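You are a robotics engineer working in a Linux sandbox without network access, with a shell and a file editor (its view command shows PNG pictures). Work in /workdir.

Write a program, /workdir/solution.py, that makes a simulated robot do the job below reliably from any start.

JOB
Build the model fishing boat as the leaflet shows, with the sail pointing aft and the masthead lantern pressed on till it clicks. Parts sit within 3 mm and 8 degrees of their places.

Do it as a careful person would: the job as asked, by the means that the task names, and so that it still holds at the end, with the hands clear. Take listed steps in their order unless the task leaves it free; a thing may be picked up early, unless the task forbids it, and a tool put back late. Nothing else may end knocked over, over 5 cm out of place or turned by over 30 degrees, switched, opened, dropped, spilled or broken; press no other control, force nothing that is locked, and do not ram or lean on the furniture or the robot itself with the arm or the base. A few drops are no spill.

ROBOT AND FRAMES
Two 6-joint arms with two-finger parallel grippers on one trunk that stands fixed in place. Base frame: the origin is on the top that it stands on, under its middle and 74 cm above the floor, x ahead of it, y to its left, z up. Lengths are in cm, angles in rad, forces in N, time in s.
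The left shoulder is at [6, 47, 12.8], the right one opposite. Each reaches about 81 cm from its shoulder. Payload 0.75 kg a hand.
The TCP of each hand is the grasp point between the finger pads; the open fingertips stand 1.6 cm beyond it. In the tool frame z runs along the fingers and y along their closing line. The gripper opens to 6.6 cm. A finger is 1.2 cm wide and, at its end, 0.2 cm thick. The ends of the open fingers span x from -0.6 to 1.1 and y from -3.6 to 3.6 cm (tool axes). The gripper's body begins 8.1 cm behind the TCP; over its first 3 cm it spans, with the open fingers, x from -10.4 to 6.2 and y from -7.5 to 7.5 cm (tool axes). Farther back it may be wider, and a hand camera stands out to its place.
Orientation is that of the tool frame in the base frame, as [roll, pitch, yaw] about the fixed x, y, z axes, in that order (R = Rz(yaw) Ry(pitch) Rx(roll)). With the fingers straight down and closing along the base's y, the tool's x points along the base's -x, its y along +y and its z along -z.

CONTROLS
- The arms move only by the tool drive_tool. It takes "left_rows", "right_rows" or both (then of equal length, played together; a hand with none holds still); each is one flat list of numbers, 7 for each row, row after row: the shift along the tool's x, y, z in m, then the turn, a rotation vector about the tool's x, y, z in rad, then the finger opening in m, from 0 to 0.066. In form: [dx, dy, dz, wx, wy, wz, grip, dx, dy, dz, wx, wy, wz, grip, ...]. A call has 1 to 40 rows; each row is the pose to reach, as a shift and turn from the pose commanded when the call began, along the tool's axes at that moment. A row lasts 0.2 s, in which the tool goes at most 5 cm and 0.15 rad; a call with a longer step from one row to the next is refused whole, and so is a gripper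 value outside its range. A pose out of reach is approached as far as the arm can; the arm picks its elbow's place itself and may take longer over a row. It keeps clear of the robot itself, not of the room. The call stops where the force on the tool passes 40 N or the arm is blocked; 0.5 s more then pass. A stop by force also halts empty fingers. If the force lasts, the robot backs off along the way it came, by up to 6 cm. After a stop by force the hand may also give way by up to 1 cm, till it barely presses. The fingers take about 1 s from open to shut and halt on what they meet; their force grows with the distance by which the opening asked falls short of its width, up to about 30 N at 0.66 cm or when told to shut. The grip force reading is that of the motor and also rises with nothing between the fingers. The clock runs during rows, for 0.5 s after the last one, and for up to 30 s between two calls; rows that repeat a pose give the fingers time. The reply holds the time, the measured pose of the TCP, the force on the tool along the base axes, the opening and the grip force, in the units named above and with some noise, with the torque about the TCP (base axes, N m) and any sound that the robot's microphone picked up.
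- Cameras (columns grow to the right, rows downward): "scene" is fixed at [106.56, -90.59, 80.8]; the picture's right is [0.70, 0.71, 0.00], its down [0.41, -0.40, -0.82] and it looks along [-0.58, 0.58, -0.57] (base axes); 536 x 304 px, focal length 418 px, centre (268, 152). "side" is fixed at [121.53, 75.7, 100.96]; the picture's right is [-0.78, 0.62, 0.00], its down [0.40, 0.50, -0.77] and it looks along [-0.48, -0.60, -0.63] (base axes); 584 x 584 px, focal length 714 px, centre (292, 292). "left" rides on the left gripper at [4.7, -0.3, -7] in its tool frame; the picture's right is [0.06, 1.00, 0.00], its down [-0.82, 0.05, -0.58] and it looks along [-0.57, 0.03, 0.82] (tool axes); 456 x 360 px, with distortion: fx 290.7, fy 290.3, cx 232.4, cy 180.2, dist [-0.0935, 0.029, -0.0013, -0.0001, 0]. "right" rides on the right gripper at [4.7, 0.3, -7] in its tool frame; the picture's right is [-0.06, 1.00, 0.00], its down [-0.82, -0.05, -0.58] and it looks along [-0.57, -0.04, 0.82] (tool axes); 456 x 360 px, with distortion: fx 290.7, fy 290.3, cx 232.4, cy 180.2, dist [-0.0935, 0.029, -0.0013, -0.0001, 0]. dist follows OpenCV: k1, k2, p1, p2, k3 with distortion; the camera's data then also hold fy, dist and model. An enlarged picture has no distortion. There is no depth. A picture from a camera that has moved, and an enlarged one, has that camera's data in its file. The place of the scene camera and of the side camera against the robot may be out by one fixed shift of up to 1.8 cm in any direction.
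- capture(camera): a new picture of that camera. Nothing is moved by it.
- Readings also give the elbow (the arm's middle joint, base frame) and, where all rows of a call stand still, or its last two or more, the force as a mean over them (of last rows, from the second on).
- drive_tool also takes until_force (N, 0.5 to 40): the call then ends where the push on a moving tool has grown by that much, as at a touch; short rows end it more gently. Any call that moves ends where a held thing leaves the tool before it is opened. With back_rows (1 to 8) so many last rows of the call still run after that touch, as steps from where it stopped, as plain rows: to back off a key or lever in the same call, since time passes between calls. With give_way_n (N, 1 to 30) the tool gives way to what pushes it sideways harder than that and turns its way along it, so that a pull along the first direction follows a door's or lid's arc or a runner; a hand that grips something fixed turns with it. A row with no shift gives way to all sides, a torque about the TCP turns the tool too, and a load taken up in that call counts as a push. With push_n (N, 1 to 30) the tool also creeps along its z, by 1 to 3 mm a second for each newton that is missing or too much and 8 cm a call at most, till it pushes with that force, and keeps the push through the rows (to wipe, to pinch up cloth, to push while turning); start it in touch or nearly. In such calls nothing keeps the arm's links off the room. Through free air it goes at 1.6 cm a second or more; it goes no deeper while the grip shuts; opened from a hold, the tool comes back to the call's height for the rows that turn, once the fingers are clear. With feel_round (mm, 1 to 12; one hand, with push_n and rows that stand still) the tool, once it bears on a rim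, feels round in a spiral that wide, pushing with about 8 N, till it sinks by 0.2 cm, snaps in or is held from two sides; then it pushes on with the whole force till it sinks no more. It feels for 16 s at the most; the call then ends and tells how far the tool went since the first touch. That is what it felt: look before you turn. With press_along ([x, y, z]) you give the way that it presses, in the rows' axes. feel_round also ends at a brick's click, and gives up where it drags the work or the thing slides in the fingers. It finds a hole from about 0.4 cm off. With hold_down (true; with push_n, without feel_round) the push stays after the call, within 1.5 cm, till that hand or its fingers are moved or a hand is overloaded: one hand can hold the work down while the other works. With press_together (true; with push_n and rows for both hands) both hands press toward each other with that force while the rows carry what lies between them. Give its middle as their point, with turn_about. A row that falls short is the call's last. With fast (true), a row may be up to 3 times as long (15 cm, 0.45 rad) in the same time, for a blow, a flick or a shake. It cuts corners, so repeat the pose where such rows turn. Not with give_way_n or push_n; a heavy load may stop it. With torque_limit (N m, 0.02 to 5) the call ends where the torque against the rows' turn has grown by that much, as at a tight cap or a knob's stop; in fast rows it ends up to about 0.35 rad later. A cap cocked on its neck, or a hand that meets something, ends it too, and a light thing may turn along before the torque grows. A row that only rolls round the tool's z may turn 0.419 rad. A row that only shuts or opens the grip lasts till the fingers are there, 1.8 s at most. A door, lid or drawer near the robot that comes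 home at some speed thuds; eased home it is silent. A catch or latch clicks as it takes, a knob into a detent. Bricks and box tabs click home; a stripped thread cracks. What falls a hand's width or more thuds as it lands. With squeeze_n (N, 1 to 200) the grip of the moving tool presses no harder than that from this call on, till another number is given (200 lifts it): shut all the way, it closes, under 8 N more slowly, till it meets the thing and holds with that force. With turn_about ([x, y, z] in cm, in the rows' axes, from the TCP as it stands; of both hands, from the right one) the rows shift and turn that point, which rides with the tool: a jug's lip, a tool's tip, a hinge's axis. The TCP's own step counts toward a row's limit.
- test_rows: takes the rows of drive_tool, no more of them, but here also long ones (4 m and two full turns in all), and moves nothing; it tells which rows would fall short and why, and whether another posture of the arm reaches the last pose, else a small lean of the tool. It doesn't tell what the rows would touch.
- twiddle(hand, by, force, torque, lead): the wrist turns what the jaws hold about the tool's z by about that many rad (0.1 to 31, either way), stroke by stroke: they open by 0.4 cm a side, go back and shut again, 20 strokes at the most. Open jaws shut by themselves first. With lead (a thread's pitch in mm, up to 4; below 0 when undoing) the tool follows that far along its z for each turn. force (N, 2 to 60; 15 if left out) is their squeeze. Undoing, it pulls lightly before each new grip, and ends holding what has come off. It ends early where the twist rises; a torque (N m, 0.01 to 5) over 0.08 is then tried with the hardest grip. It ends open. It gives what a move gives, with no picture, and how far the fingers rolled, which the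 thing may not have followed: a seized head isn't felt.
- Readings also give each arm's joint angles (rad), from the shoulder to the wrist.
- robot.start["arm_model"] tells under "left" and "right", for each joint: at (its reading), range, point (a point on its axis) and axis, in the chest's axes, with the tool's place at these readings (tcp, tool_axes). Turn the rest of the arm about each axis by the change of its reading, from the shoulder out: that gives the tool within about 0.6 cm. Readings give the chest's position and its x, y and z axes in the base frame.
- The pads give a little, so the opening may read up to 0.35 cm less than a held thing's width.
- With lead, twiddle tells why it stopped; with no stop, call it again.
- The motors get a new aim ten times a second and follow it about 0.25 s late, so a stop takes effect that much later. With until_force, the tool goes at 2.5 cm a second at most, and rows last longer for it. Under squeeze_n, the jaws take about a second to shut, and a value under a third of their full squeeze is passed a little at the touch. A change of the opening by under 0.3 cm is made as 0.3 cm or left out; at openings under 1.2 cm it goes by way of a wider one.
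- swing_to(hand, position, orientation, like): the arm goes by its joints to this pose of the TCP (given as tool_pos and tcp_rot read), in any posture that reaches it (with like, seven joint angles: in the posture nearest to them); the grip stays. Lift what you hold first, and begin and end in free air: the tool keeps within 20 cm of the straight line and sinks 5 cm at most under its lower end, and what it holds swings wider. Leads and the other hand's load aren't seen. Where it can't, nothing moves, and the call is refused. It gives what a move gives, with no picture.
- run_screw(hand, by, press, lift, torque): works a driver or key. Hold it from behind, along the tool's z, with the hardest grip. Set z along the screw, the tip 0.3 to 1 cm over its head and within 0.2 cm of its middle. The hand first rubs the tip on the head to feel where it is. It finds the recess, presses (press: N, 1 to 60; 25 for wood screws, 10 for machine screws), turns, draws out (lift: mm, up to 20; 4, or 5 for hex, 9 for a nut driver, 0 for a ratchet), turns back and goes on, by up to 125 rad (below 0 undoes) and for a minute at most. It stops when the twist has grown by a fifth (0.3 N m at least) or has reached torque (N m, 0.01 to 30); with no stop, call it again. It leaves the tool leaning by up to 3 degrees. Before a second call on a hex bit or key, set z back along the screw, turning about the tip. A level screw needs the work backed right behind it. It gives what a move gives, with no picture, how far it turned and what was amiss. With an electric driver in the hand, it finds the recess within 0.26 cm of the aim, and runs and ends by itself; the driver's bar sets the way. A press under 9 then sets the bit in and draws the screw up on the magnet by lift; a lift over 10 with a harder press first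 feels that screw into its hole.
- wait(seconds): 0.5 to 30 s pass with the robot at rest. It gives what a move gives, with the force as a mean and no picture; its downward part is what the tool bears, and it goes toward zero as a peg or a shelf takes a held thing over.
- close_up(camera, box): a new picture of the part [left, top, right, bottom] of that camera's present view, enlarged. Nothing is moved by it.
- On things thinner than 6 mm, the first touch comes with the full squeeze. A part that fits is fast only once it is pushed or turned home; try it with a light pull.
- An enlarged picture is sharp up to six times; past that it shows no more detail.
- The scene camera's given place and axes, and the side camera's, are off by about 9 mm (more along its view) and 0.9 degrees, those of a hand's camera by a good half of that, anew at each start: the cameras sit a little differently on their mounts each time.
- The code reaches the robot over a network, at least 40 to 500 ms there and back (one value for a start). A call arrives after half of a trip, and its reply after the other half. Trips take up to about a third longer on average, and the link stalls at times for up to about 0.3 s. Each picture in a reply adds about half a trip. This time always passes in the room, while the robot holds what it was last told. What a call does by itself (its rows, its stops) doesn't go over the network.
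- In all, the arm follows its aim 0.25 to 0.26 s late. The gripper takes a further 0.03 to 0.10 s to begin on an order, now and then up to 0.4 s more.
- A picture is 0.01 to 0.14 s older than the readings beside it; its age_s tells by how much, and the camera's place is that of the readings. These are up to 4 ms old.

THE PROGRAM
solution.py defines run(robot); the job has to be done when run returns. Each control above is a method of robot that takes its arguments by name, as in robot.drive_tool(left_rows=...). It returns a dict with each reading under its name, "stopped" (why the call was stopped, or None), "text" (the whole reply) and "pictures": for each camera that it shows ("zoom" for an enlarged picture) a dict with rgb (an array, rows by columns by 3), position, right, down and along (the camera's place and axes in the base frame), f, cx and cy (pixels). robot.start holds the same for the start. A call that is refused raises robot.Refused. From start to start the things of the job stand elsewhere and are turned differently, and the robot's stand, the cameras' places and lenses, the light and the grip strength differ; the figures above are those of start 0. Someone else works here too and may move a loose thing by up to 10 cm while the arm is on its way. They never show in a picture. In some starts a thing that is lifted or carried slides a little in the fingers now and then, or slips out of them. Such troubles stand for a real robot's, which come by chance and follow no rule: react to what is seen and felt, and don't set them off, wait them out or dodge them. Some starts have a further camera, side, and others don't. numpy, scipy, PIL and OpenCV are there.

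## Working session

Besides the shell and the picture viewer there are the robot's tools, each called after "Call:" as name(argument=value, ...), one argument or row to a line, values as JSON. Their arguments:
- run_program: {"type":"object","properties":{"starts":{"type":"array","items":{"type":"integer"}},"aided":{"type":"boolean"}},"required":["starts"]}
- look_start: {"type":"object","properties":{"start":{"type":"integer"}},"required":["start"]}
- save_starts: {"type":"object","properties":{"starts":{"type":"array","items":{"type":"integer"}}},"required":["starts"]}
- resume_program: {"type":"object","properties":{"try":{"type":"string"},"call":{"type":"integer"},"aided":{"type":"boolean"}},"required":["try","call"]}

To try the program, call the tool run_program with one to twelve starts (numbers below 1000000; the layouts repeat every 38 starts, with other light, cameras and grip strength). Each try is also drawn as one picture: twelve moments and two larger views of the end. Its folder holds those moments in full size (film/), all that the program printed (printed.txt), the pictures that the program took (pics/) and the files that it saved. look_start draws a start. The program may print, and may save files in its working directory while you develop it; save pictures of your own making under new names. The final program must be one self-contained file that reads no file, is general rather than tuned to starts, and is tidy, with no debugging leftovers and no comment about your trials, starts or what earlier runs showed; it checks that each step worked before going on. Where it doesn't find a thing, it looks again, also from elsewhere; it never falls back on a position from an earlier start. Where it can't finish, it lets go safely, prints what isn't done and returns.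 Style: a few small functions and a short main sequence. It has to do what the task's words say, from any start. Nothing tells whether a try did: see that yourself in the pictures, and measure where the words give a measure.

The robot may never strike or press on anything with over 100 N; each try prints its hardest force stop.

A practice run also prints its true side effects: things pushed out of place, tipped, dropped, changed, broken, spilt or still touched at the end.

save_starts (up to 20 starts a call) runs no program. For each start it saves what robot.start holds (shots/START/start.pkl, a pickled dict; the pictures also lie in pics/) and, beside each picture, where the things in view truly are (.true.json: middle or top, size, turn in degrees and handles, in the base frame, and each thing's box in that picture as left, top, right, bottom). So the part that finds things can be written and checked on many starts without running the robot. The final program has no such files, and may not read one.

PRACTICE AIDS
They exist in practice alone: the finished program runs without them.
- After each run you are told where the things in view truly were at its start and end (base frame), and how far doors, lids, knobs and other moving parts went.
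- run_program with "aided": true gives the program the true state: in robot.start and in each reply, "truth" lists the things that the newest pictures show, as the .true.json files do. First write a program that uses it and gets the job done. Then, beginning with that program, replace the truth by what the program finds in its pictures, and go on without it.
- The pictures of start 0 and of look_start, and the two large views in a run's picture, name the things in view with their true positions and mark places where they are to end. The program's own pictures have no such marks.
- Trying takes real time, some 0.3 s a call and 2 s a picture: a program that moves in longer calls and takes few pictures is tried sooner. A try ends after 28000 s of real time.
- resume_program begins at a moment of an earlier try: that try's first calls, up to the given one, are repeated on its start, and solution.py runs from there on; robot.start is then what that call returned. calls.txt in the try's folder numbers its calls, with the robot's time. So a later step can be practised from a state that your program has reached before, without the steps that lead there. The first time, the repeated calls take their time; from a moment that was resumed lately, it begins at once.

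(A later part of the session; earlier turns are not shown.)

```bash
cd /workdir && cat src/a_head.py src/b_shape.py src/c_models.py
```

```text
"""Builds the model fishing boat.

Every part is found by fitting a solid model of it to the edges in camera pictures. The same fit,
over several cameras at once, measures a held part against its seat while the arm lines it up.
Lengths are in cm; poses are 4 x 4 matrices in the base frame unless stated otherwise.
"""
import contextlib
import functools
import itertools

import cv2
import numpy as np
from scipy.ndimage import maximum_filter, minimum_filter
from scipy.optimize import least_squares
from scipy.spatial.transform import Rotation

inv, norm = np.linalg.inv, np.linalg.norm


# ---------------------------------------------------------------- poses

def pose(shift=(0, 0, 0), turn=(0, 0, 0)):
    T = np.eye(4)
    T[:3, :3] = cv2.Rodrigues(np.array(turn, float))[0]
    T[:3, 3] = shift
    return T


def at(x=0.0, y=0.0, z=0.0, yaw=0.0):
    return pose((x, y, z), (0, 0, np.radians(yaw)))


def turn_of(T):
    return Rotation.from_matrix(T[:3, :3]).as_rotvec()


def difference(A, B):
    """The shift and turn that take pose B to pose A."""
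    return np.r_[A[:3, 3] - B[:3, 3], turn_of(A @ inv(B))]


def yaw_of(T):
    return np.degrees(np.arctan2(T[1, 0], T[0, 0]))


def tilt_of(T):
    return np.degrees(np.arccos(np.clip(T[2, 2], -1, 1)))


def apply(T, points):
    return np.asarray(points, float) @ T[:3, :3].T + T[:3, 3]


def carried(poses, points):
    """The points as each of several poses places them."""
    return points @ poses[:, :3, :3].swapaxes(1, 2) + poses[:, None, :3, 3]


def unit(v):
    return v / (norm(v, axis=-1, keepdims=True) + 1e-12)


# ---------------------------------------------------------------- solid models

SIDES = 24
NOTHING = (1e3, -1, -1, -1, 0, 0, 0)


def loft(lower, upper, colour, outlined=True):
    """A convex solid between two rings of corners that run anticlockwise."""
    return [(np.array(lower, float), np.array(upper, float), colour, outlined)]


def ring(outline, z):
    return [(x, y, z) for x, y in outline]


def block(length, width, z0, z1, colour, x=0.0, y=0.0, outlined=True):
    corners = [(x + i * length / 2, y + j * width / 2) for i, j in ((1, 1), (-1, 1), (-1, -1), (1, -1))]
    return loft(ring(corners, z0), ring(corners, z1), colour, outlined)


def lathe(profile, colour, x=0.0, y=0.0):
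    """A turned solid from its (radius, height) profile."""
    angles = np.arange(SIDES) * 2 * np.pi / SIDES
    rings = [ring(zip(x + r * np.cos(angles), y + r * np.sin(angles)), z) for r, z in profile]
    return [solid for pair in zip(rings, rings[1:]) for solid in loft(*pair, colour)]


def rod(radius, z0, z1, colour, x=0.0, y=0.0, bevel=0.0):
    top = [(radius, z1 - bevel), (radius - bevel, z1)] if bevel else [(radius, z1)]
    return lathe([(radius, z0)] + top, colour, x, y)


def moved(solids, T):
    return [(apply(T, lower), apply(T, upper), *rest) for lower, upper, *rest in solids]


class Shape:
    """Convex solids and thin dark lines, prepared for ray casting and for tracing their edges."""

    def __init__(self, solids, lines=(), striped=False):
        self.recipe, self.striped = solids, striped
        self.planes = np.tile([0.0, 0, 0, 1], (len(solids), max(len(solid[0]) for solid in solids) + 2, 1))
        self.colours = np.array([solid[2] for solid in solids], float)
        self.solids = corners = [np.vstack(solid[:2]) for solid in solids]
        self.corners = np.vstack(corners)
        self.middle = (self.corners.min(0) + self.corners.max(0)) / 2
        self.top = self.corners[:, 2].max()
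        self.tips = np.array([c[c[:, 2] == self.top].mean(0) for c in corners if c[:, 2].max() == self.top])
        self.radius = norm(self.corners - self.middle, axis=1).max()
        self.centres = np.array([c.mean(0) for c in corners])
        self.radii = np.array([norm(c - c.mean(0), axis=1).max() for c in corners])
        edges = [(a, b, (0, 0, 1), (0, 0, 1), (1, 1, 0)) for a, b in lines]
        for k, (lower, upper, _, outlined) in enumerate(solids):
            next_lower, next_upper = np.roll(lower, -1, 0), np.roll(upper, -1, 0)
            sides = unit(np.cross(next_upper - lower, upper - next_lower))
            caps = -unit(np.cross(lower, next_lower).sum(0)), unit(np.cross(upper, next_upper).sum(0))
            normals = np.vstack([sides, *caps])
            self.planes[k, :len(normals)] = np.c_[normals, (corners[k] @ normals.T).max(0)]
            for i in range(len(sides) if outlined else 0):
                for a, b, other in ((lower[i], next_lower[i], caps[0]), (upper[i], next_upper[i], caps[1]),
                                    (lower[i], upper[i], sides[i - 1])):
                    edges.append((a, b, sides[i], other, (sides[i] @ other < 0.8, 0, 0)))
        self.starts, self.ends, self.faces_a, self.faces_b, flags = np.array(edges, float).reshape(-1, 5, 3).swapaxes(0, 1)
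        self.sharp, self.is_line = flags[:, 0] > 0, flags[:, 1] > 0

    def samples(self):
        """Points spread along the edges."""
        points = np.linspace(self.starts, self.ends, 12).reshape(-1, 3)
        return points[np.unique(np.round(points / 0.8), axis=0, return_index=True)[1]]

    def cast(self, origin, rays):
        """Distance, colour and surface normal where each ray first meets the shape."""
        towards = self.centres - origin
        ray, solid = np.nonzero((towards ** 2).sum(1) - (rays @ towards.T) ** 2 < self.radii ** 2)
        planes = self.planes[solid]
        slope = (planes[:, :, :3] @ rays[ray][:, :, None])[:, :, 0] + 1e-12
        reach = (self.planes[:, :, 3] - self.planes[:, :, :3] @ origin)[solid] / slope
        entries = np.where(slope < 0, reach, -np.inf)
        entry = entries.max(1)
        hits = np.flatnonzero((entry > 0) & (entry < np.where(slope > 0, reach, np.inf).min(1)))
        hits = hits[np.argsort(-entry[hits])]
        found = np.tile(NOTHING, (len(rays), 1))
        found[ray[hits]] = np.c_[entry[hits], self.colours[solid[hits]], planes[hits, entries[hits].argmax(1), :3]]
        return found

    def distance(self, points, within):
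        """How far each point is from the shape, counted up to within."""
        point, solid = np.nonzero(norm(points[:, None] - self.centres, axis=2) < self.radii + within)
        planes = self.planes[solid]
        found = np.full(len(points), float(within))
        np.minimum.at(found, point, ((planes[:, :, :3] @ points[point][:, :, None])[:, :, 0] - planes[:, :, 3]).max(1))
        return found


class Body:
    """Anything with a pose, on its own or riding on a parent: a part, a hand, a camera."""

    def __init__(self, name, shape=None, local=None, parent=None):
        self.name, self.shape, self.local, self.parent = name, shape, local, parent

    @property
    def pose(self):
        return self.parent.pose @ self.local if self.parent else self.local

    @property
    def place(self):
        return self.pose[:3, 3]

    @property
    def middle(self):
        return apply(self.pose, self.shape.middle)

    def chain(self):
        return [self] + (self.parent.chain() if self.parent else [])

    def ride_on(self, parent):
        self.local, self.parent = inv(parent.pose) @ self.pose if parent else self.pose, parent


# ---------------------------------------------------------------- the kit

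WOOD, DECK, TABLE, BROWN = (140, 100, 65), (150, 118, 78), (130, 102, 78), (45, 30, 20)
WHITE, CREAM, BRASS, DARK = (168, 162, 156), (160, 143, 100), (90, 60, 8), (22, 21, 21)
RED, GREEN, YELLOW, BLUE = (124, 22, 8), (10, 92, 35), (135, 95, 4), (35, 60, 92)
ORANGE, RUST, TEAL = (165, 70, 25), (100, 40, 13), (55, 88, 85)
DECK_Z, TRAY_Z = 6.2, 0.5


def on_wall(solids, yaw, distance):
    """Stands solids that were drawn flat on the upright wall that faces -y, turned by yaw."""
    return moved(solids, at(yaw=yaw) @ at(y=-distance) @ pose(turn=(np.pi / 2, 0, 0)))


def hull_shape():
    side = [(-15.5, 2.58), (-14.82, 3.59), (-13.09, 4.48), (-10.15, 5.09), (-4.04, 5.5), (2.98, 5.4),
            (7.46, 4.71), (10.83, 3.58), (13.42, 2.08), (15.5, 0.22)]
    rail, z = np.array([(x, -y) for x, y in side] + side[::-1]), DECK_Z
    keel, waterline = ring(rail * (0.75, 0.3), 1.5), ring(rail * (0.9, 0.8), z - 3)
    solids = (block(24.83, 8.33, 0, 1.2, DARK) + loft(keel, waterline, BROWN, False)
              + loft(waterline, ring(rail, z - 0.1), TEAL, False) + loft(ring(rail, z - 0.1), ring(rail, z), DECK, False)
              + block(1.62, 1.62, z, z + 1.75, BRASS, -13.4) + block(1, 1, z, z + 1.754, DARK, -13.4)
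              + rod(0.945, z, z + 1.73, BRASS, 7.4) + rod(0.6, z, z + 1.734, DARK, 7.4))
    for x, radius, height in ((-9.9, 0.39, 1.6), (-5.8, 0.295, 6.05), (-3.2, 0.295, 6.05), (11.49, 0.28, 1.05)):
        solids += rod(radius, z, z + height, WOOD, x, bevel=0.1)
    for k in (-1, 1):
        solids += block(0.37, 4.44, z, z + 0.75, BROWN, 2.4 + k * 1.54) + block(3.45, 0.37, z, z + 0.75, BROWN, 2.4, k * 2.035)
    for a, b in zip(rail, np.roll(rail, 1, 0)):
        heading = np.degrees(np.arctan2(*(b - a)[::-1]))
        solids += moved(rod(0.195, 0, norm(b - a), WHITE), at(*a, z, heading) @ pose(turn=(0, np.pi / 2, 0)))
    seams = [(-15.2, 15), (-15.2, 13.7), (-15.2, 12.2), (-14.4, 10.3), (-12, 7)]
    return Shape(solids, [[(x, 1.1 * k, z + 0.005) for x in seams[abs(k)]] for k in range(-4, 5)])


def tray_shape():
    centres = np.repeat([(8.9, 11.9), (-8.9, 11.9), (-8.9, -11.9), (8.9, -11.9)], 4, axis=0)
    angles = (np.arange(4)[:, None] + np.linspace(0, 1, 4)).ravel() * np.pi / 2
    outer, inner = (centres + r * np.c_[np.cos(angles), np.sin(angles)] for r in (1.09, 0.69))
    solids = loft(ring(outer, 0), ring(outer, TRAY_Z - 0.01), TEAL, False)
    for i in range(len(outer)):
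        piece = [outer[i - 1], outer[i], inner[i], inner[i - 1]]
        solids += loft(ring(piece, TRAY_Z), ring(piece, 1.05), TEAL)
    return Shape(solids)


def leaflet_shape():
    sheet = [[(21 * i, y + j, z) for i, j in ((1, 0.3), (-1, 0.3), (-1, 0), (1, 0))] for y, z in ((-9.55, 0.2), (4.07, 26.35))]
    foot = [(20.5, 9.6, 0), (-20.5, 9.6, 0), (-20.5, -9, 0), (20.5, -9, 0)]
    return Shape(loft(*sheet, WHITE) + loft(foot, np.array(sheet[1]) * (0.97, 1, 0.97), WHITE, False))


def cabin_solids():
    solids = block(6.01, 5.01, 0, 2.35, WHITE)
    for k in (-1, 1):
        solids += rod(0.32, -0.004, 2.354, DARK, 1.3 * k)
        solids += on_wall(sum((rod(0.46, 0, 0.015, DARK, x, 1.145) for x in (-1.8, 0, 1.8)), []), 90 + 90 * k, 2.505)
    return solids


def wheelhouse_solids():
    solids = block(4.61, 4.0, 0, 2.76, CREAM)
    for k in (-1, 1):
        solids += rod(0.32, -0.004, 2.764, DARK, 1.3 * k)
        solids += on_wall(sum((block(0.99, 1.08, 0, 0.03, DARK, x, 1.825) for x in (-1.3, 0, 1.3)), []), 90 + 90 * k, 2.0)
        solids += on_wall(sum((block(1.38, 1.08, 0, 0.03, DARK, x, 1.825) for x in (-0.9, 0.9)), []), 90 * k, 2.305)
    return solids


def roof_solids():
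    return (block(6.6, 5.39, 0, 1.14, RED) + rod(0.5, 1.14, 2.28, WOOD, -1.5, bevel=0.1)
            + rod(0.25, 1.14, 2.1, WOOD, 2.1, 1.7, 0.1) + rod(0.25, 1.14, 2.1, WOOD, 2.1, -1.7, 0.1))


def side_lantern_solids(colour):
    return rod(0.705, 0, 0.265, BRASS) + lathe([(0.685, 0.265), (0.685, 1.475), (0.39, 1.8)], colour)


def lifebuoy_solids():
    return lathe([(1.3, 0), (1.5, 0.19), (1.5, 0.81), (1.3, 1.0)], ORANGE) + rod(0.62, -0.004, 1.004, ORANGE)


def funnel_solids():
    return rod(1.2, 0, 5.16, YELLOW) + rod(1.212, 3.99, 5.05, DARK) + rod(0.94, 5, 5.164, DARK)


def sail_solids():
    cloth = [(-0.4, 3.25), (-0.4, 9.44), (-3.0, 8.0), (-5.19, 3.65)]
    return (block(1, 1, 0, 1.8, WOOD) + rod(0.605, 1.8, 11.15, WOOD, bevel=0.12)
            + on_wall(loft(ring(cloth, -0.18), ring(cloth, 0.18), RUST), 0, 0))


def hatch_solids():
    return (block(2.55, 3.55, 0, 0.73, BROWN) + block(3.56, 4.54, 0.73, 1.76, BLUE)
            + block(0.4, 4.6, 1.76, 1.86, BLUE, -1) + block(0.4, 4.6, 1.76, 1.86, BLUE, 1))


def capstan_solids():
    return lathe([(1.195, 0), (1.195, 1.32), (0.9, 1.6), (0.9, 1.9), (1.195, 2.18), (1.1, 2.6)], DARK)


def foremast_solids():
    return rod(0.605, 0, 8.1, WOOD, bevel=0.05) + rod(0.35, 8.1, 11.95, WOOD, bevel=0.15)


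def barrel_solids():
    return rod(1.31, 0, 1.33, WHITE) + rod(1.32, 0.5, 0.86, BLUE) + rod(0.37, -0.004, 1.334, DARK)


def masthead_solids():
    return lathe([(0.805, 0), (0.805, 1.45), (0.33, 2.05)], BRASS) + rod(0.815, 0.46, 1.29, CREAM)


class Part(Body):
    """A part of the boat.

    It belongs at seat on the body named carrier and slides down by travel to get there. It looks
    the same after a turn by period degrees (0: round). The fingertips take it at one of heights,
    across widths (along its y, then along its x)."""

    def __init__(self, name, solids, carrier, seat, travel, period, heights, widths):
        super().__init__(name, Shape(solids, striped=name == "lifebuoy"))
        self.carrier, self.seat, self.travel, self.period = carrier, at(*seat), travel, period
        self.heights, self.widths = heights, widths
        self.alike = [at(yaw=yaw) for yaw in range(0, 360, period or 12)]
        self.clicks = name == "masthead lantern"


def kit():
    """The parts in the leaflet's order. The hull's x points to the bow and its y to port."""
    return [
        Part("cabin", cabin_solids(), "hull", (-4.5, 0, DECK_Z), 6.1, 180, (1.1,), (5.0, 6.0)),
        Part("wheelhouse", wheelhouse_solids(), "hull", (-4.5, 0, 8.6), 3.7, 180, (1.3,), (4.0, 4.6)),
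        Part("roof", roof_solids(), "hull", (-4.5, 0, 11.4), 0.9, 360, (0.6,), (5.4,)),
        Part("red lantern", side_lantern_solids(RED), "roof", (2.1, 1.7, 1.2), 0.9, 0, (0.9,), (1.4,)),
        Part("green lantern", side_lantern_solids(GREEN), "roof", (2.1, -1.7, 1.2), 0.9, 0, (0.9,), (1.4,)),
        Part("lifebuoy", lifebuoy_solids(), "roof", (-1.5, 0, 1.2), 1.1, 0, (0.5,), (3.0,)),
        Part("funnel", funnel_solids(), "hull", (-9.9, 0, DECK_Z), 1.6, 0, (3.2, 4.2), (2.4,)),
        Part("sail", sail_solids(), "hull", (-13.4, 0, DECK_Z), 1.8, 360, (10.1, 2.5), (1.2,)),
        Part("hatch cover", hatch_solids(), "hull", (2.4, 0, 6.3), 0.7, 180, (1.25,), (4.6, 3.6)),
        Part("capstan", capstan_solids(), "hull", (11.5, 0, DECK_Z), 1.1, 0, (0.9,), (2.4,)),
        Part("foremast", foremast_solids(), "hull", (7.4, 0, DECK_Z), 1.8, 0, (6.8, 4.5), (1.2,)),
        Part("barrel", barrel_solids(), "foremast", (0, 0, 8.05), 3.95, 0, (0.65,), (2.6,)),
        Part("masthead lantern", masthead_solids(), "foremast", (0, 0, 11.15), 0.85, 0, (0.7,), (1.6,)),
    ]


@functools.cache
def hand_shape(opening):
    """The gripper in the tool frame. Only the ends of the fingers are exact enough to be traced."""
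    solids = block(4.4, 15, -12, -7.6, DARK, outlined=False) + block(5.6, 4.8, -14.5, -9, DARK, -7.6, outlined=False)
    solids += block(6, 6, -22, -12, DARK, outlined=False)
    for k in (1, -1):
        root, middle, tip = ([(x, k * (opening / 2 + y), z) for x, y in ((x1, y1), (x0, y1), (x0, y0), (x1, y0))][::k]
                             for x0, x1, y0, y1, z in ((-2.9, 2.9, 0.85, 2.7, -6.8), (-2.02, 1.82, 0.52, 2.44, -3.5),
                                                       (-0.135, 0.846, 0.0, 0.14, 1.59)))
        solids += loft(root, middle, DARK, False) + loft(middle, tip, DARK)
    return Shape(solids)
```

```bash
cd /workdir && cat src/d_fit.py
```

```text
# ---------------------------------------------------------------- fitting models to pictures

def camera_pose(picture):
    T = pose(picture["position"])
    T[:3, :3] = Rotation.from_matrix(np.array([picture[k] for k in ("right", "down", "along")]).T).as_matrix()
    return T


def tone(rgb):
    """Log brightness, scaled down, and two log hue ratios: differences of these hardly depend on the light."""
    return np.log(np.asarray(rgb, np.float32) + 20) @ np.float32([[0.2, 0.7, 0.4], [0.2, -0.7, 0.4], [0.2, 0, -0.8]])


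class View:
    """A picture and the camera that took it."""

    def __init__(self, picture, camera):
        self.camera = camera
        self.rgb = picture["rgb"].astype(np.float32)
        self.size = np.array(self.rgb.shape[1::-1])
        self.focal = np.array([picture["f"], picture.get("fy", picture["f"])])
        self.centre = np.array([picture["cx"], picture["cy"]]) - 0.5
        self.lens = np.array(picture.get("dist", np.zeros(5)))
        self.changed = None

    def project(self, points):
        p = apply(inv(self.camera.pose), points)
        x, y = p[..., 0] / np.maximum(p[..., 2], 0.3), p[..., 1] / np.maximum(p[..., 2], 0.3)
        k1, k2, p1, p2, k3 = self.lens
        r2 = np.minimum(x * x + y * y, 1.5)
        radial = 1 + r2 * (k1 + r2 * (k2 + r2 * k3))
        bent = (x * radial + 2 * p1 * x * y + p2 * (r2 + 2 * x * x), y * radial + p1 * (r2 + 2 * y * y) + 2 * p2 * x * y)
        return np.stack(bent, -1) * self.focal + self.centre

    def scale(self, points):
        """Pixels to the centimetre at these points."""
        return self.focal[0] / norm(points - self.camera.place, axis=-1)

    def shows(self, pixels, border=3):
        return ((pixels > border) & (pixels < self.size - 1 - border)).all(-1)

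    def may_show(self, body):
        x, y, z = apply(inv(self.camera.pose), body.middle)
        low, high = -1.1 * self.centre / self.focal, 1.1 * (self.size - self.centre) / self.focal
        low, high = np.minimum(low, low / 1.1), np.maximum(high, high / 1.1)
        return bool(((low * z - (x, y)) / np.hypot(1, low) < body.shape.radius).all()
                    and (((x, y) - high * z) / np.hypot(1, high) < body.shape.radius).all())

    def colours(self, pixels):
        return cv2.remap(self.rgb, pixels.astype(np.float32), None, cv2.INTER_LINEAR, borderMode=cv2.BORDER_REPLICATE)

    def compare(self, earlier, now):
        """Marks, from 0 to 1, how new each pixel is in a whole picture of the same fixed camera, against earlier ones."""
        change = np.min([length(cv2.GaussianBlur(tone(now.rgb) - tone(before.rgb), (0, 0), 0.8))
                         for before in earlier if before.camera is now.camera], 0)
        pixels = (np.dstack(np.meshgrid(*map(np.arange, self.size))) - self.centre) * now.focal / self.focal + now.centre
        self.changed = cv2.remap(np.clip((change - 2 * np.median(change)) / 0.06, 0, 1), np.float32(pixels), None, cv2.INTER_LINEAR)

    def coarse(self, shrink):
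        """The picture made smaller, and its edges as vectors of twice their normal's angle."""
        small = cv2.resize(self.rgb, None, fx=1 / shrink, fy=1 / shrink, interpolation=cv2.INTER_AREA)
        smooth = cv2.GaussianBlur(small, (0, 0), 0.7)
        gx, gy = [cv2.Sobel(smooth, -1, *order) / 8 for order in ((1, 0), (0, 1))]
        energy = (gx * gx + gy * gy).sum(2) + (0.04 * (smooth.mean(2) + 40)) ** 2
        return small, np.dstack([(gx * gx - gy * gy).sum(2) / energy, 2 * (gx * gy).sum(2) / energy])


def doubled(normals):
    a, b = normals.T
    return np.float32([a * a - b * b, 2 * a * b]).T


def cast(bodies, origin, targets):
    """Distance, colour and normal of what is seen from origin in the direction of each target."""
    rays = unit(targets - origin)
    seen = np.tile(NOTHING, (len(rays), 1))
    for body in bodies:
        T, towards = body.pose, body.middle - origin
        near = np.flatnonzero(towards @ towards - (rays @ towards) ** 2 < body.shape.radius ** 2)
        if len(near):
            hits = body.shape.cast(apply(inv(T), origin), rays[near] @ T[:3, :3])
            nearer = hits[:, 0] < seen[near, 0]
            seen[near[nearer]] = hits[nearer]
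    return seen


class Outline:
    """Points along the edges of one body that a view should show, given all bodies around."""

    def __init__(self, view, body, bodies, count):
        self.view, self.body = view, body
        shape, T, eye = body.shape, body.pose, view.camera.place
        to_eye = apply(inv(T), eye) - shape.starts
        front_a, front_b = (to_eye * shape.faces_a).sum(1) > 0, (to_eye * shape.faces_b).sum(1) > 0
        edges = np.flatnonzero((front_a != front_b) | (front_a & shape.sharp))
        spans = shape.ends - shape.starts
        pixels = view.project(apply(T, shape.starts[edges, None] + np.linspace(0, 1, 9)[:, None] * spans[edges, None]))
        lengths = norm(np.diff(np.clip(pixels, 0, view.size), axis=1), axis=2)
        lengths *= view.shows(pixels[:, 1:]) | view.shows(pixels[:, :-1])
        self.spacing = max(3.0, lengths.sum() / count)
        marks = np.arange(0.5, lengths.sum(), self.spacing)
        place = np.interp(marks, np.r_[0, np.cumsum(lengths + 1e-9)], np.arange(lengths.size + 1) / 8)
        edge = edges[place.astype(int)]
        points, along = shape.starts[edge] + place[:, None] % 1 * spans[edge], unit(spans[edge])
        world = apply(T, points)
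        across = unit(np.cross(world - eye, along @ T[:3, :3].T)) / view.scale(world)[:, None]
        on, plus, minus = np.split(cast(bodies, eye, np.vstack([world, world + 0.3 * across, world - 0.3 * across])), 3)
        contrast = norm(plus[:, 1:4] - minus[:, 1:4], axis=1) > 1
        step = abs(plus[:, 0] - minus[:, 0]) > 0.3 + 4 * norm(across, axis=1)
        crease = (plus[:, 4:] * minus[:, 4:]).sum(1) < 0.4
        keep = ((on[:, 0] > norm(world - eye, axis=1) - 0.05) & (contrast | step | crease | shape.is_line[edge])
                & view.shows(view.project(world)) & ((world - eye) @ view.camera.pose[:3, 2] > 0.5))
        self.points, self.along, self.is_line = points[keep], along[keep], shape.is_line[edge[keep]]
        change = tone(plus[keep, 1:4]) - tone(minus[keep, 1:4])
        known = (plus[keep, 1] >= 0) & (minus[keep, 1] >= 0) & (norm(change, axis=1) > 0.25) & (not shape.striped)
        self.polarity = unit(change) * known[:, None]
        self.scale = view.scale(world[keep])
        self.support = np.zeros(len(self.points))

    def pixels(self):
        """Where the points fall in the picture, and the edge normals there."""
        pixels, further = self.view.project(apply(self.body.pose, [self.points, self.points + 0.01 * self.along]))
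        return pixels, unit(further - pixels)[:, ::-1] * (-1, 1)

    def motion(self, movers):
        """Pixel motion of each point for a small shift and turn of each mover, in its parent's axes."""
        C, world = self.view.camera.pose, apply(self.body.pose, self.points)
        p = apply(inv(C), world)
        gain = (C[:3, :2].T - (p[:, :2] / p[:, 2:])[:, :, None] * C[:3, 2]) * (self.view.focal[0] / p[:, 2])[:, None, None]
        result = np.zeros((len(p), 2, len(movers), 6))
        for k, mover in enumerate(movers):
            sign = (mover in self.body.chain()) - (mover in self.view.camera.chain())
            if sign:
                axes = sign * (mover.parent.pose[:3, :3] if mover.parent else np.eye(3))
                result[:, :, k, :3] = gain @ axes
                result[:, :, k, 3:] = np.cross((world - mover.place)[:, None], gain) @ axes
        return result.reshape(len(p), 2, 6 * len(movers))

    def match(self, spread):
        """Offset along each normal to the likeliest picture edge within some spreads, and the normals."""
        pixels, normals = self.pixels()
        reach = np.ceil(min(3 * spread.max(), 60)) + 3
        offsets = np.arange(-reach, reach + 0.1, 0.5)
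        line = pixels[:, None] + offsets[:, None] * normals[:, None]
        profile = sum(self.view.colours(line + k * normals[:, None, ::-1] * (1, -1)) for k in (-1, 0, 1)) / 3
        grey = cv2.transform(profile, np.full((1, 3), 1 / 3))
        strength = np.where(self.is_line[:, None], 6 * smoothed(smoothed(grey, 1.5, True), 1.5, True),
                            length(smoothed(profile, 1.5, True))) / (smoothed(grey, 4) + 40)
        change = smoothed(tone(profile), 2.5, True)
        agreement = np.clip(0.3 + 1.5 * (change @ self.polarity[:, :, None])[:, :, 0] / (length(change) + 1e-9), 0, 1)
        agreement[~self.polarity.any(1)] = 1
        left, mid, right = strength[:, :-2], strength[:, 1:-1], strength[:, 2:]
        where = offsets[1:-1] + 0.25 * np.clip((right - left) / np.maximum(2 * mid - left - right, 1e-9), -1, 1)
        clear = np.clip((mid - 0.006) / 0.03, 0, 1) * ((mid > left) & (mid >= right)) * agreement[:, 1:-1]
        odds = clear * np.sqrt(np.maximum(mid, 0) / (mid * clear).max(1, keepdims=True).clip(1e-6))
        odds = odds * np.exp(-0.5 * (where / spread[:, None]) ** 2)
        best = np.arange(len(pixels)), odds.argmax(1)
        self.support = odds[best] / (odds.sum(1) + 0.15)
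        return where[best], normals


def smoothed(rows, sigma, slope=False):
    """Each row, or its slope, after Gaussian smoothing."""
    x = np.arange(-int(3.5 * sigma), int(3.5 * sigma) + 1)
    kernel = cv2.getGaussianKernel(len(x), sigma).T * (x / sigma ** 2 if slope else 1)
    return cv2.filter2D(rows, -1, kernel, borderType=cv2.BORDER_REPLICATE)


def length(image):
    return np.sqrt(cv2.transform(image * image, np.ones((1, 3))))


def trace(views, shown, bodies):
    """The outlines of the shown bodies in each view."""
    outlines = []
    for view in views:
        around = [body for body in bodies if view.may_show(body)]
        outlines += [Outline(view, body, around, 1200 if body.name == "hull" else 300) for body in shown if body in around]
    return [outline for outline in outlines if len(outline.points)]


def nudge(movers, steps):
    for mover, step in zip(movers, steps.reshape(-1, 6)):
        T = pose(turn=step[3:]) @ mover.local
        T[:3, 3] = mover.local[:3, 3] + step[:3]
        mover.local = T


def stiffness(slack):
    return 1 / np.maximum(np.concatenate(list(slack.values())), 1e-5) ** 2


class Fit:
    """Moves bodies until the outlines of the shown ones lie on the pictures' edges.

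    slack maps each body that may move to how far it may be out (three shifts, three turns, in its
    parent's axes). spread is how far (cm) the outlines may be off to begin with."""

    def __init__(self, views, shown, bodies, slack, spread, priors=None):
        priors = priors or [body.local for body in slack]
        for spreads in np.split(np.geomspace(spread, 0.02, 12), 2):
            self.outlines = trace(views, shown, bodies)
            for spread in spreads:
                normal = np.diag(stiffness(slack))
                pull = normal @ np.concatenate([difference(prior, body.local) for body, prior in zip(slack, priors)])
                for outline in self.outlines:
                    blur = np.hypot(0.8, spread * outline.scale)
                    offset, normals = outline.match(blur)
                    rows = (normals[:, None] @ outline.motion(slack))[:, 0]
                    weighted = rows.T * 0.3 * outline.support / blur ** 2
                    normal += weighted @ rows
                    pull += weighted @ offset
                nudge(slack, np.linalg.solve(normal, pull))
        covariance = inv(normal)
        self.covariance = {body: covariance[6 * k:6 * k + 6, 6 * k:6 * k + 6] for k, body in enumerate(slack)}

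    def support(self, *bodies):
        """The share of these bodies' outlines (or of all) that lies on edges."""
        shares = [outline.support for outline in self.outlines if not bodies or outline.body in bodies]
        return sum(share.sum() for share in shares) / (sum(map(len, shares)) + 5)

    def evidence(self):
        """The length of outline that lies on edges, less a share of the length that does not."""
        return sum(((outline.support - 0.35) * outline.spacing / outline.scale).sum() for outline in self.outlines)

    def refutes(self, body, points=60, support=0.5):
        """Whether these views should show so many points of the body's outline, but these find too little support."""
        return sum(len(o.points) for o in self.outlines if o.body is body) > points and self.support(body) < support


def search(view, shown, bodies, slack, reach, rolls=(0,)):
    """Moves bodies roughly into place from a guess that is up to reach pixels, and a roll, out in one view."""
    outlines = trace([view], shown, bodies)
    if not outlines:
        return
    shrink = float(np.clip(reach / 16, 1, 6))
    small, edges = view.coarse(shrink)
    slopes = np.dstack([cv2.Sobel(tone(small), -1, *order) / 8 for order in ((1, 0), (0, 1))])
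    r = int(reach / shrink)
    features = np.dstack([slopes / np.sqrt((slopes ** 2).sum(2, keepdims=True) + 0.04 ** 2), edges])
    features = np.pad(features, ((r, r), (r, r), (0, 0)))
    pixels, normals = (np.vstack(part) for part in zip(*(o.pixels() for o in outlines)))
    polarity = np.vstack([o.polarity for o in outlines])
    steps = ~np.concatenate([o.is_line for o in outlines])
    weights = np.float32(np.hstack([normals[:, :1] * polarity, normals[:, 1:] * polarity, doubled(normals) / 2]))
    best, shifts = -np.inf, None
    for roll in rolls:
        rolled = (pixels - pixels.mean(0)) @ at(yaw=roll)[:2, :2].T + pixels.mean(0)
        cells = np.clip((rolled + 0.5) / shrink, 0, np.array(small.shape[1::-1]) - 1).astype(int)
        score = np.zeros((2 * r + 1, 2 * r + 1), np.float32)
        for (x, y), weight in zip(cells[steps], weights[steps]):
            score += features[y:y + 2 * r + 1, x:x + 2 * r + 1] @ weight
        _, peak, _, cell = cv2.minMaxLoc(score)
        if peak > best:
            best, shifts = peak, rolled + (np.array(cell) - r) * shrink - pixels
    rows = np.vstack([o.motion(slack) for o in outlines]).reshape(shifts.size, -1)
    nudge(slack, np.linalg.solve(np.diag(stiffness(slack)) * len(rows) / 10 + rows.T @ rows, rows.T @ shifts.ravel()))


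def likeness(colours, colour):
    return np.exp(-((tone(colours) - tone(colour)) ** 2).sum(-1) / 0.12)


def resemblance(view, image, body, others):
    """For each colour of a body, how much each pixel of the view's image has it without other things to account for it."""
    unexplained = np.ones(image.shape[:2], np.float32)
    for other in others:
        for corners, colour in zip(other.shape.solids, other.shape.colours):
            if likeness(body.shape.colours, colour).max() > 0.3:
                outline = (view.project(apply(other.pose, corners)) + 0.5) * len(image) / view.size[1]
                cv2.fillConvexPoly(unexplained, cv2.convexHull(np.int32(outline)), 0.4)
    if view.changed is not None:
        unexplained = (unexplained / 2) ** (1 - cv2.resize(view.changed, image.shape[1::-1])) * unexplained ** 0.3
    return {colour: likeness(image, colour) * unexplained for colour in set(map(tuple, body.shape.colours))}


class Scanner:
    """Scores one view for a body standing at each place of a level grid."""

    def __init__(self, view, body, others, centre, reach, step):
        self.view, self.body, self.cells = view, body, 2 * int(reach / step) + 1
        shrink = max(1.0, step * view.scale(centre))
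        small, self.edges = view.coarse(shrink)
        self.inside = np.ones(small.shape[:2], np.float32)
        self.likeness = resemblance(view, small, body, others)
        lens = np.array([[view.focal[0], 0, view.centre[0] + 0.5 - shrink / 2],
                         [0, view.focal[1], view.centre[1] + 0.5 - shrink / 2], [0, 0, shrink]])
        self.projection = lens @ inv(view.camera.pose)[:3] @ at(-step * (self.cells // 2), -step * (self.cells // 2))
        self.step = step

    def sample(self, image, point):
        """What the image shows of this point of the body, for each place of the grid."""
        warp = np.column_stack([self.projection[:, :2] * self.step, self.projection @ (*point, 1)])
        return cv2.warpPerspective(image, warp, (self.cells, self.cells), flags=cv2.INTER_LINEAR | cv2.WARP_INVERSE_MAP)

    def shares(self):
        """For each place: the shares of matching edges, of matching colours, and of the body in view."""
        view, body = self.view, self.body
        outline = Outline(view, body, [body], 250 if body.name == "hull" else 100)
        corners = view.project(apply(body.pose, body.shape.corners))
        grid = np.dstack(np.meshgrid(*np.linspace(corners.min(0), corners.max(0), 11)[1:-1].T)).reshape(-1, 2)
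        rays = unit(np.c_[(grid - view.centre) / view.focal, np.ones(len(grid))] @ view.camera.pose[:3, :3].T)
        hits = cast([body], view.camera.place, view.camera.place + rays)
        surface = [(view.camera.place + hit[0] * ray, tuple(hit[1:4])) for hit, ray in zip(hits, rays) if hit[1] >= 0]
        steps = ~outline.is_line
        if not steps.any() or not surface:
            return np.zeros((3, self.cells, self.cells))
        edges = zip(apply(body.pose, outline.points[steps]), doubled(outline.pixels()[1][steps]))
        return np.array([sum(cv2.transform(self.sample(self.edges, point), normal[None]) for point, normal in edges) / steps.sum(),
                         sum(self.sample(self.likeness[colour], point) for point, colour in surface) / len(surface),
                         np.mean([self.sample(self.inside, point) for point, _ in surface[::6]], 0)])


def scan(views, body, others, guesses, reach, step, quorum=1):
    """For each guess, the best pose within a level shift of it that quorum views show: a list of (score, pose), best first."""
    scanners = [Scanner(view, body, others, guesses[0][:3, 3], reach, step) for view in views]
    found = []
    for body.local in guesses:
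        edges, colours, seen = sum(scanner.shares() for scanner in scanners)
        _, score, _, cell = cv2.minMaxLoc(np.sqrt(edges.clip(0) * colours) / np.maximum(seen + 0.1, quorum))
        found.append((score, at(*(np.array(cell) - len(seen) // 2) * step) @ body.local))
    return sorted(found, key=lambda entry: -entry[0])
```

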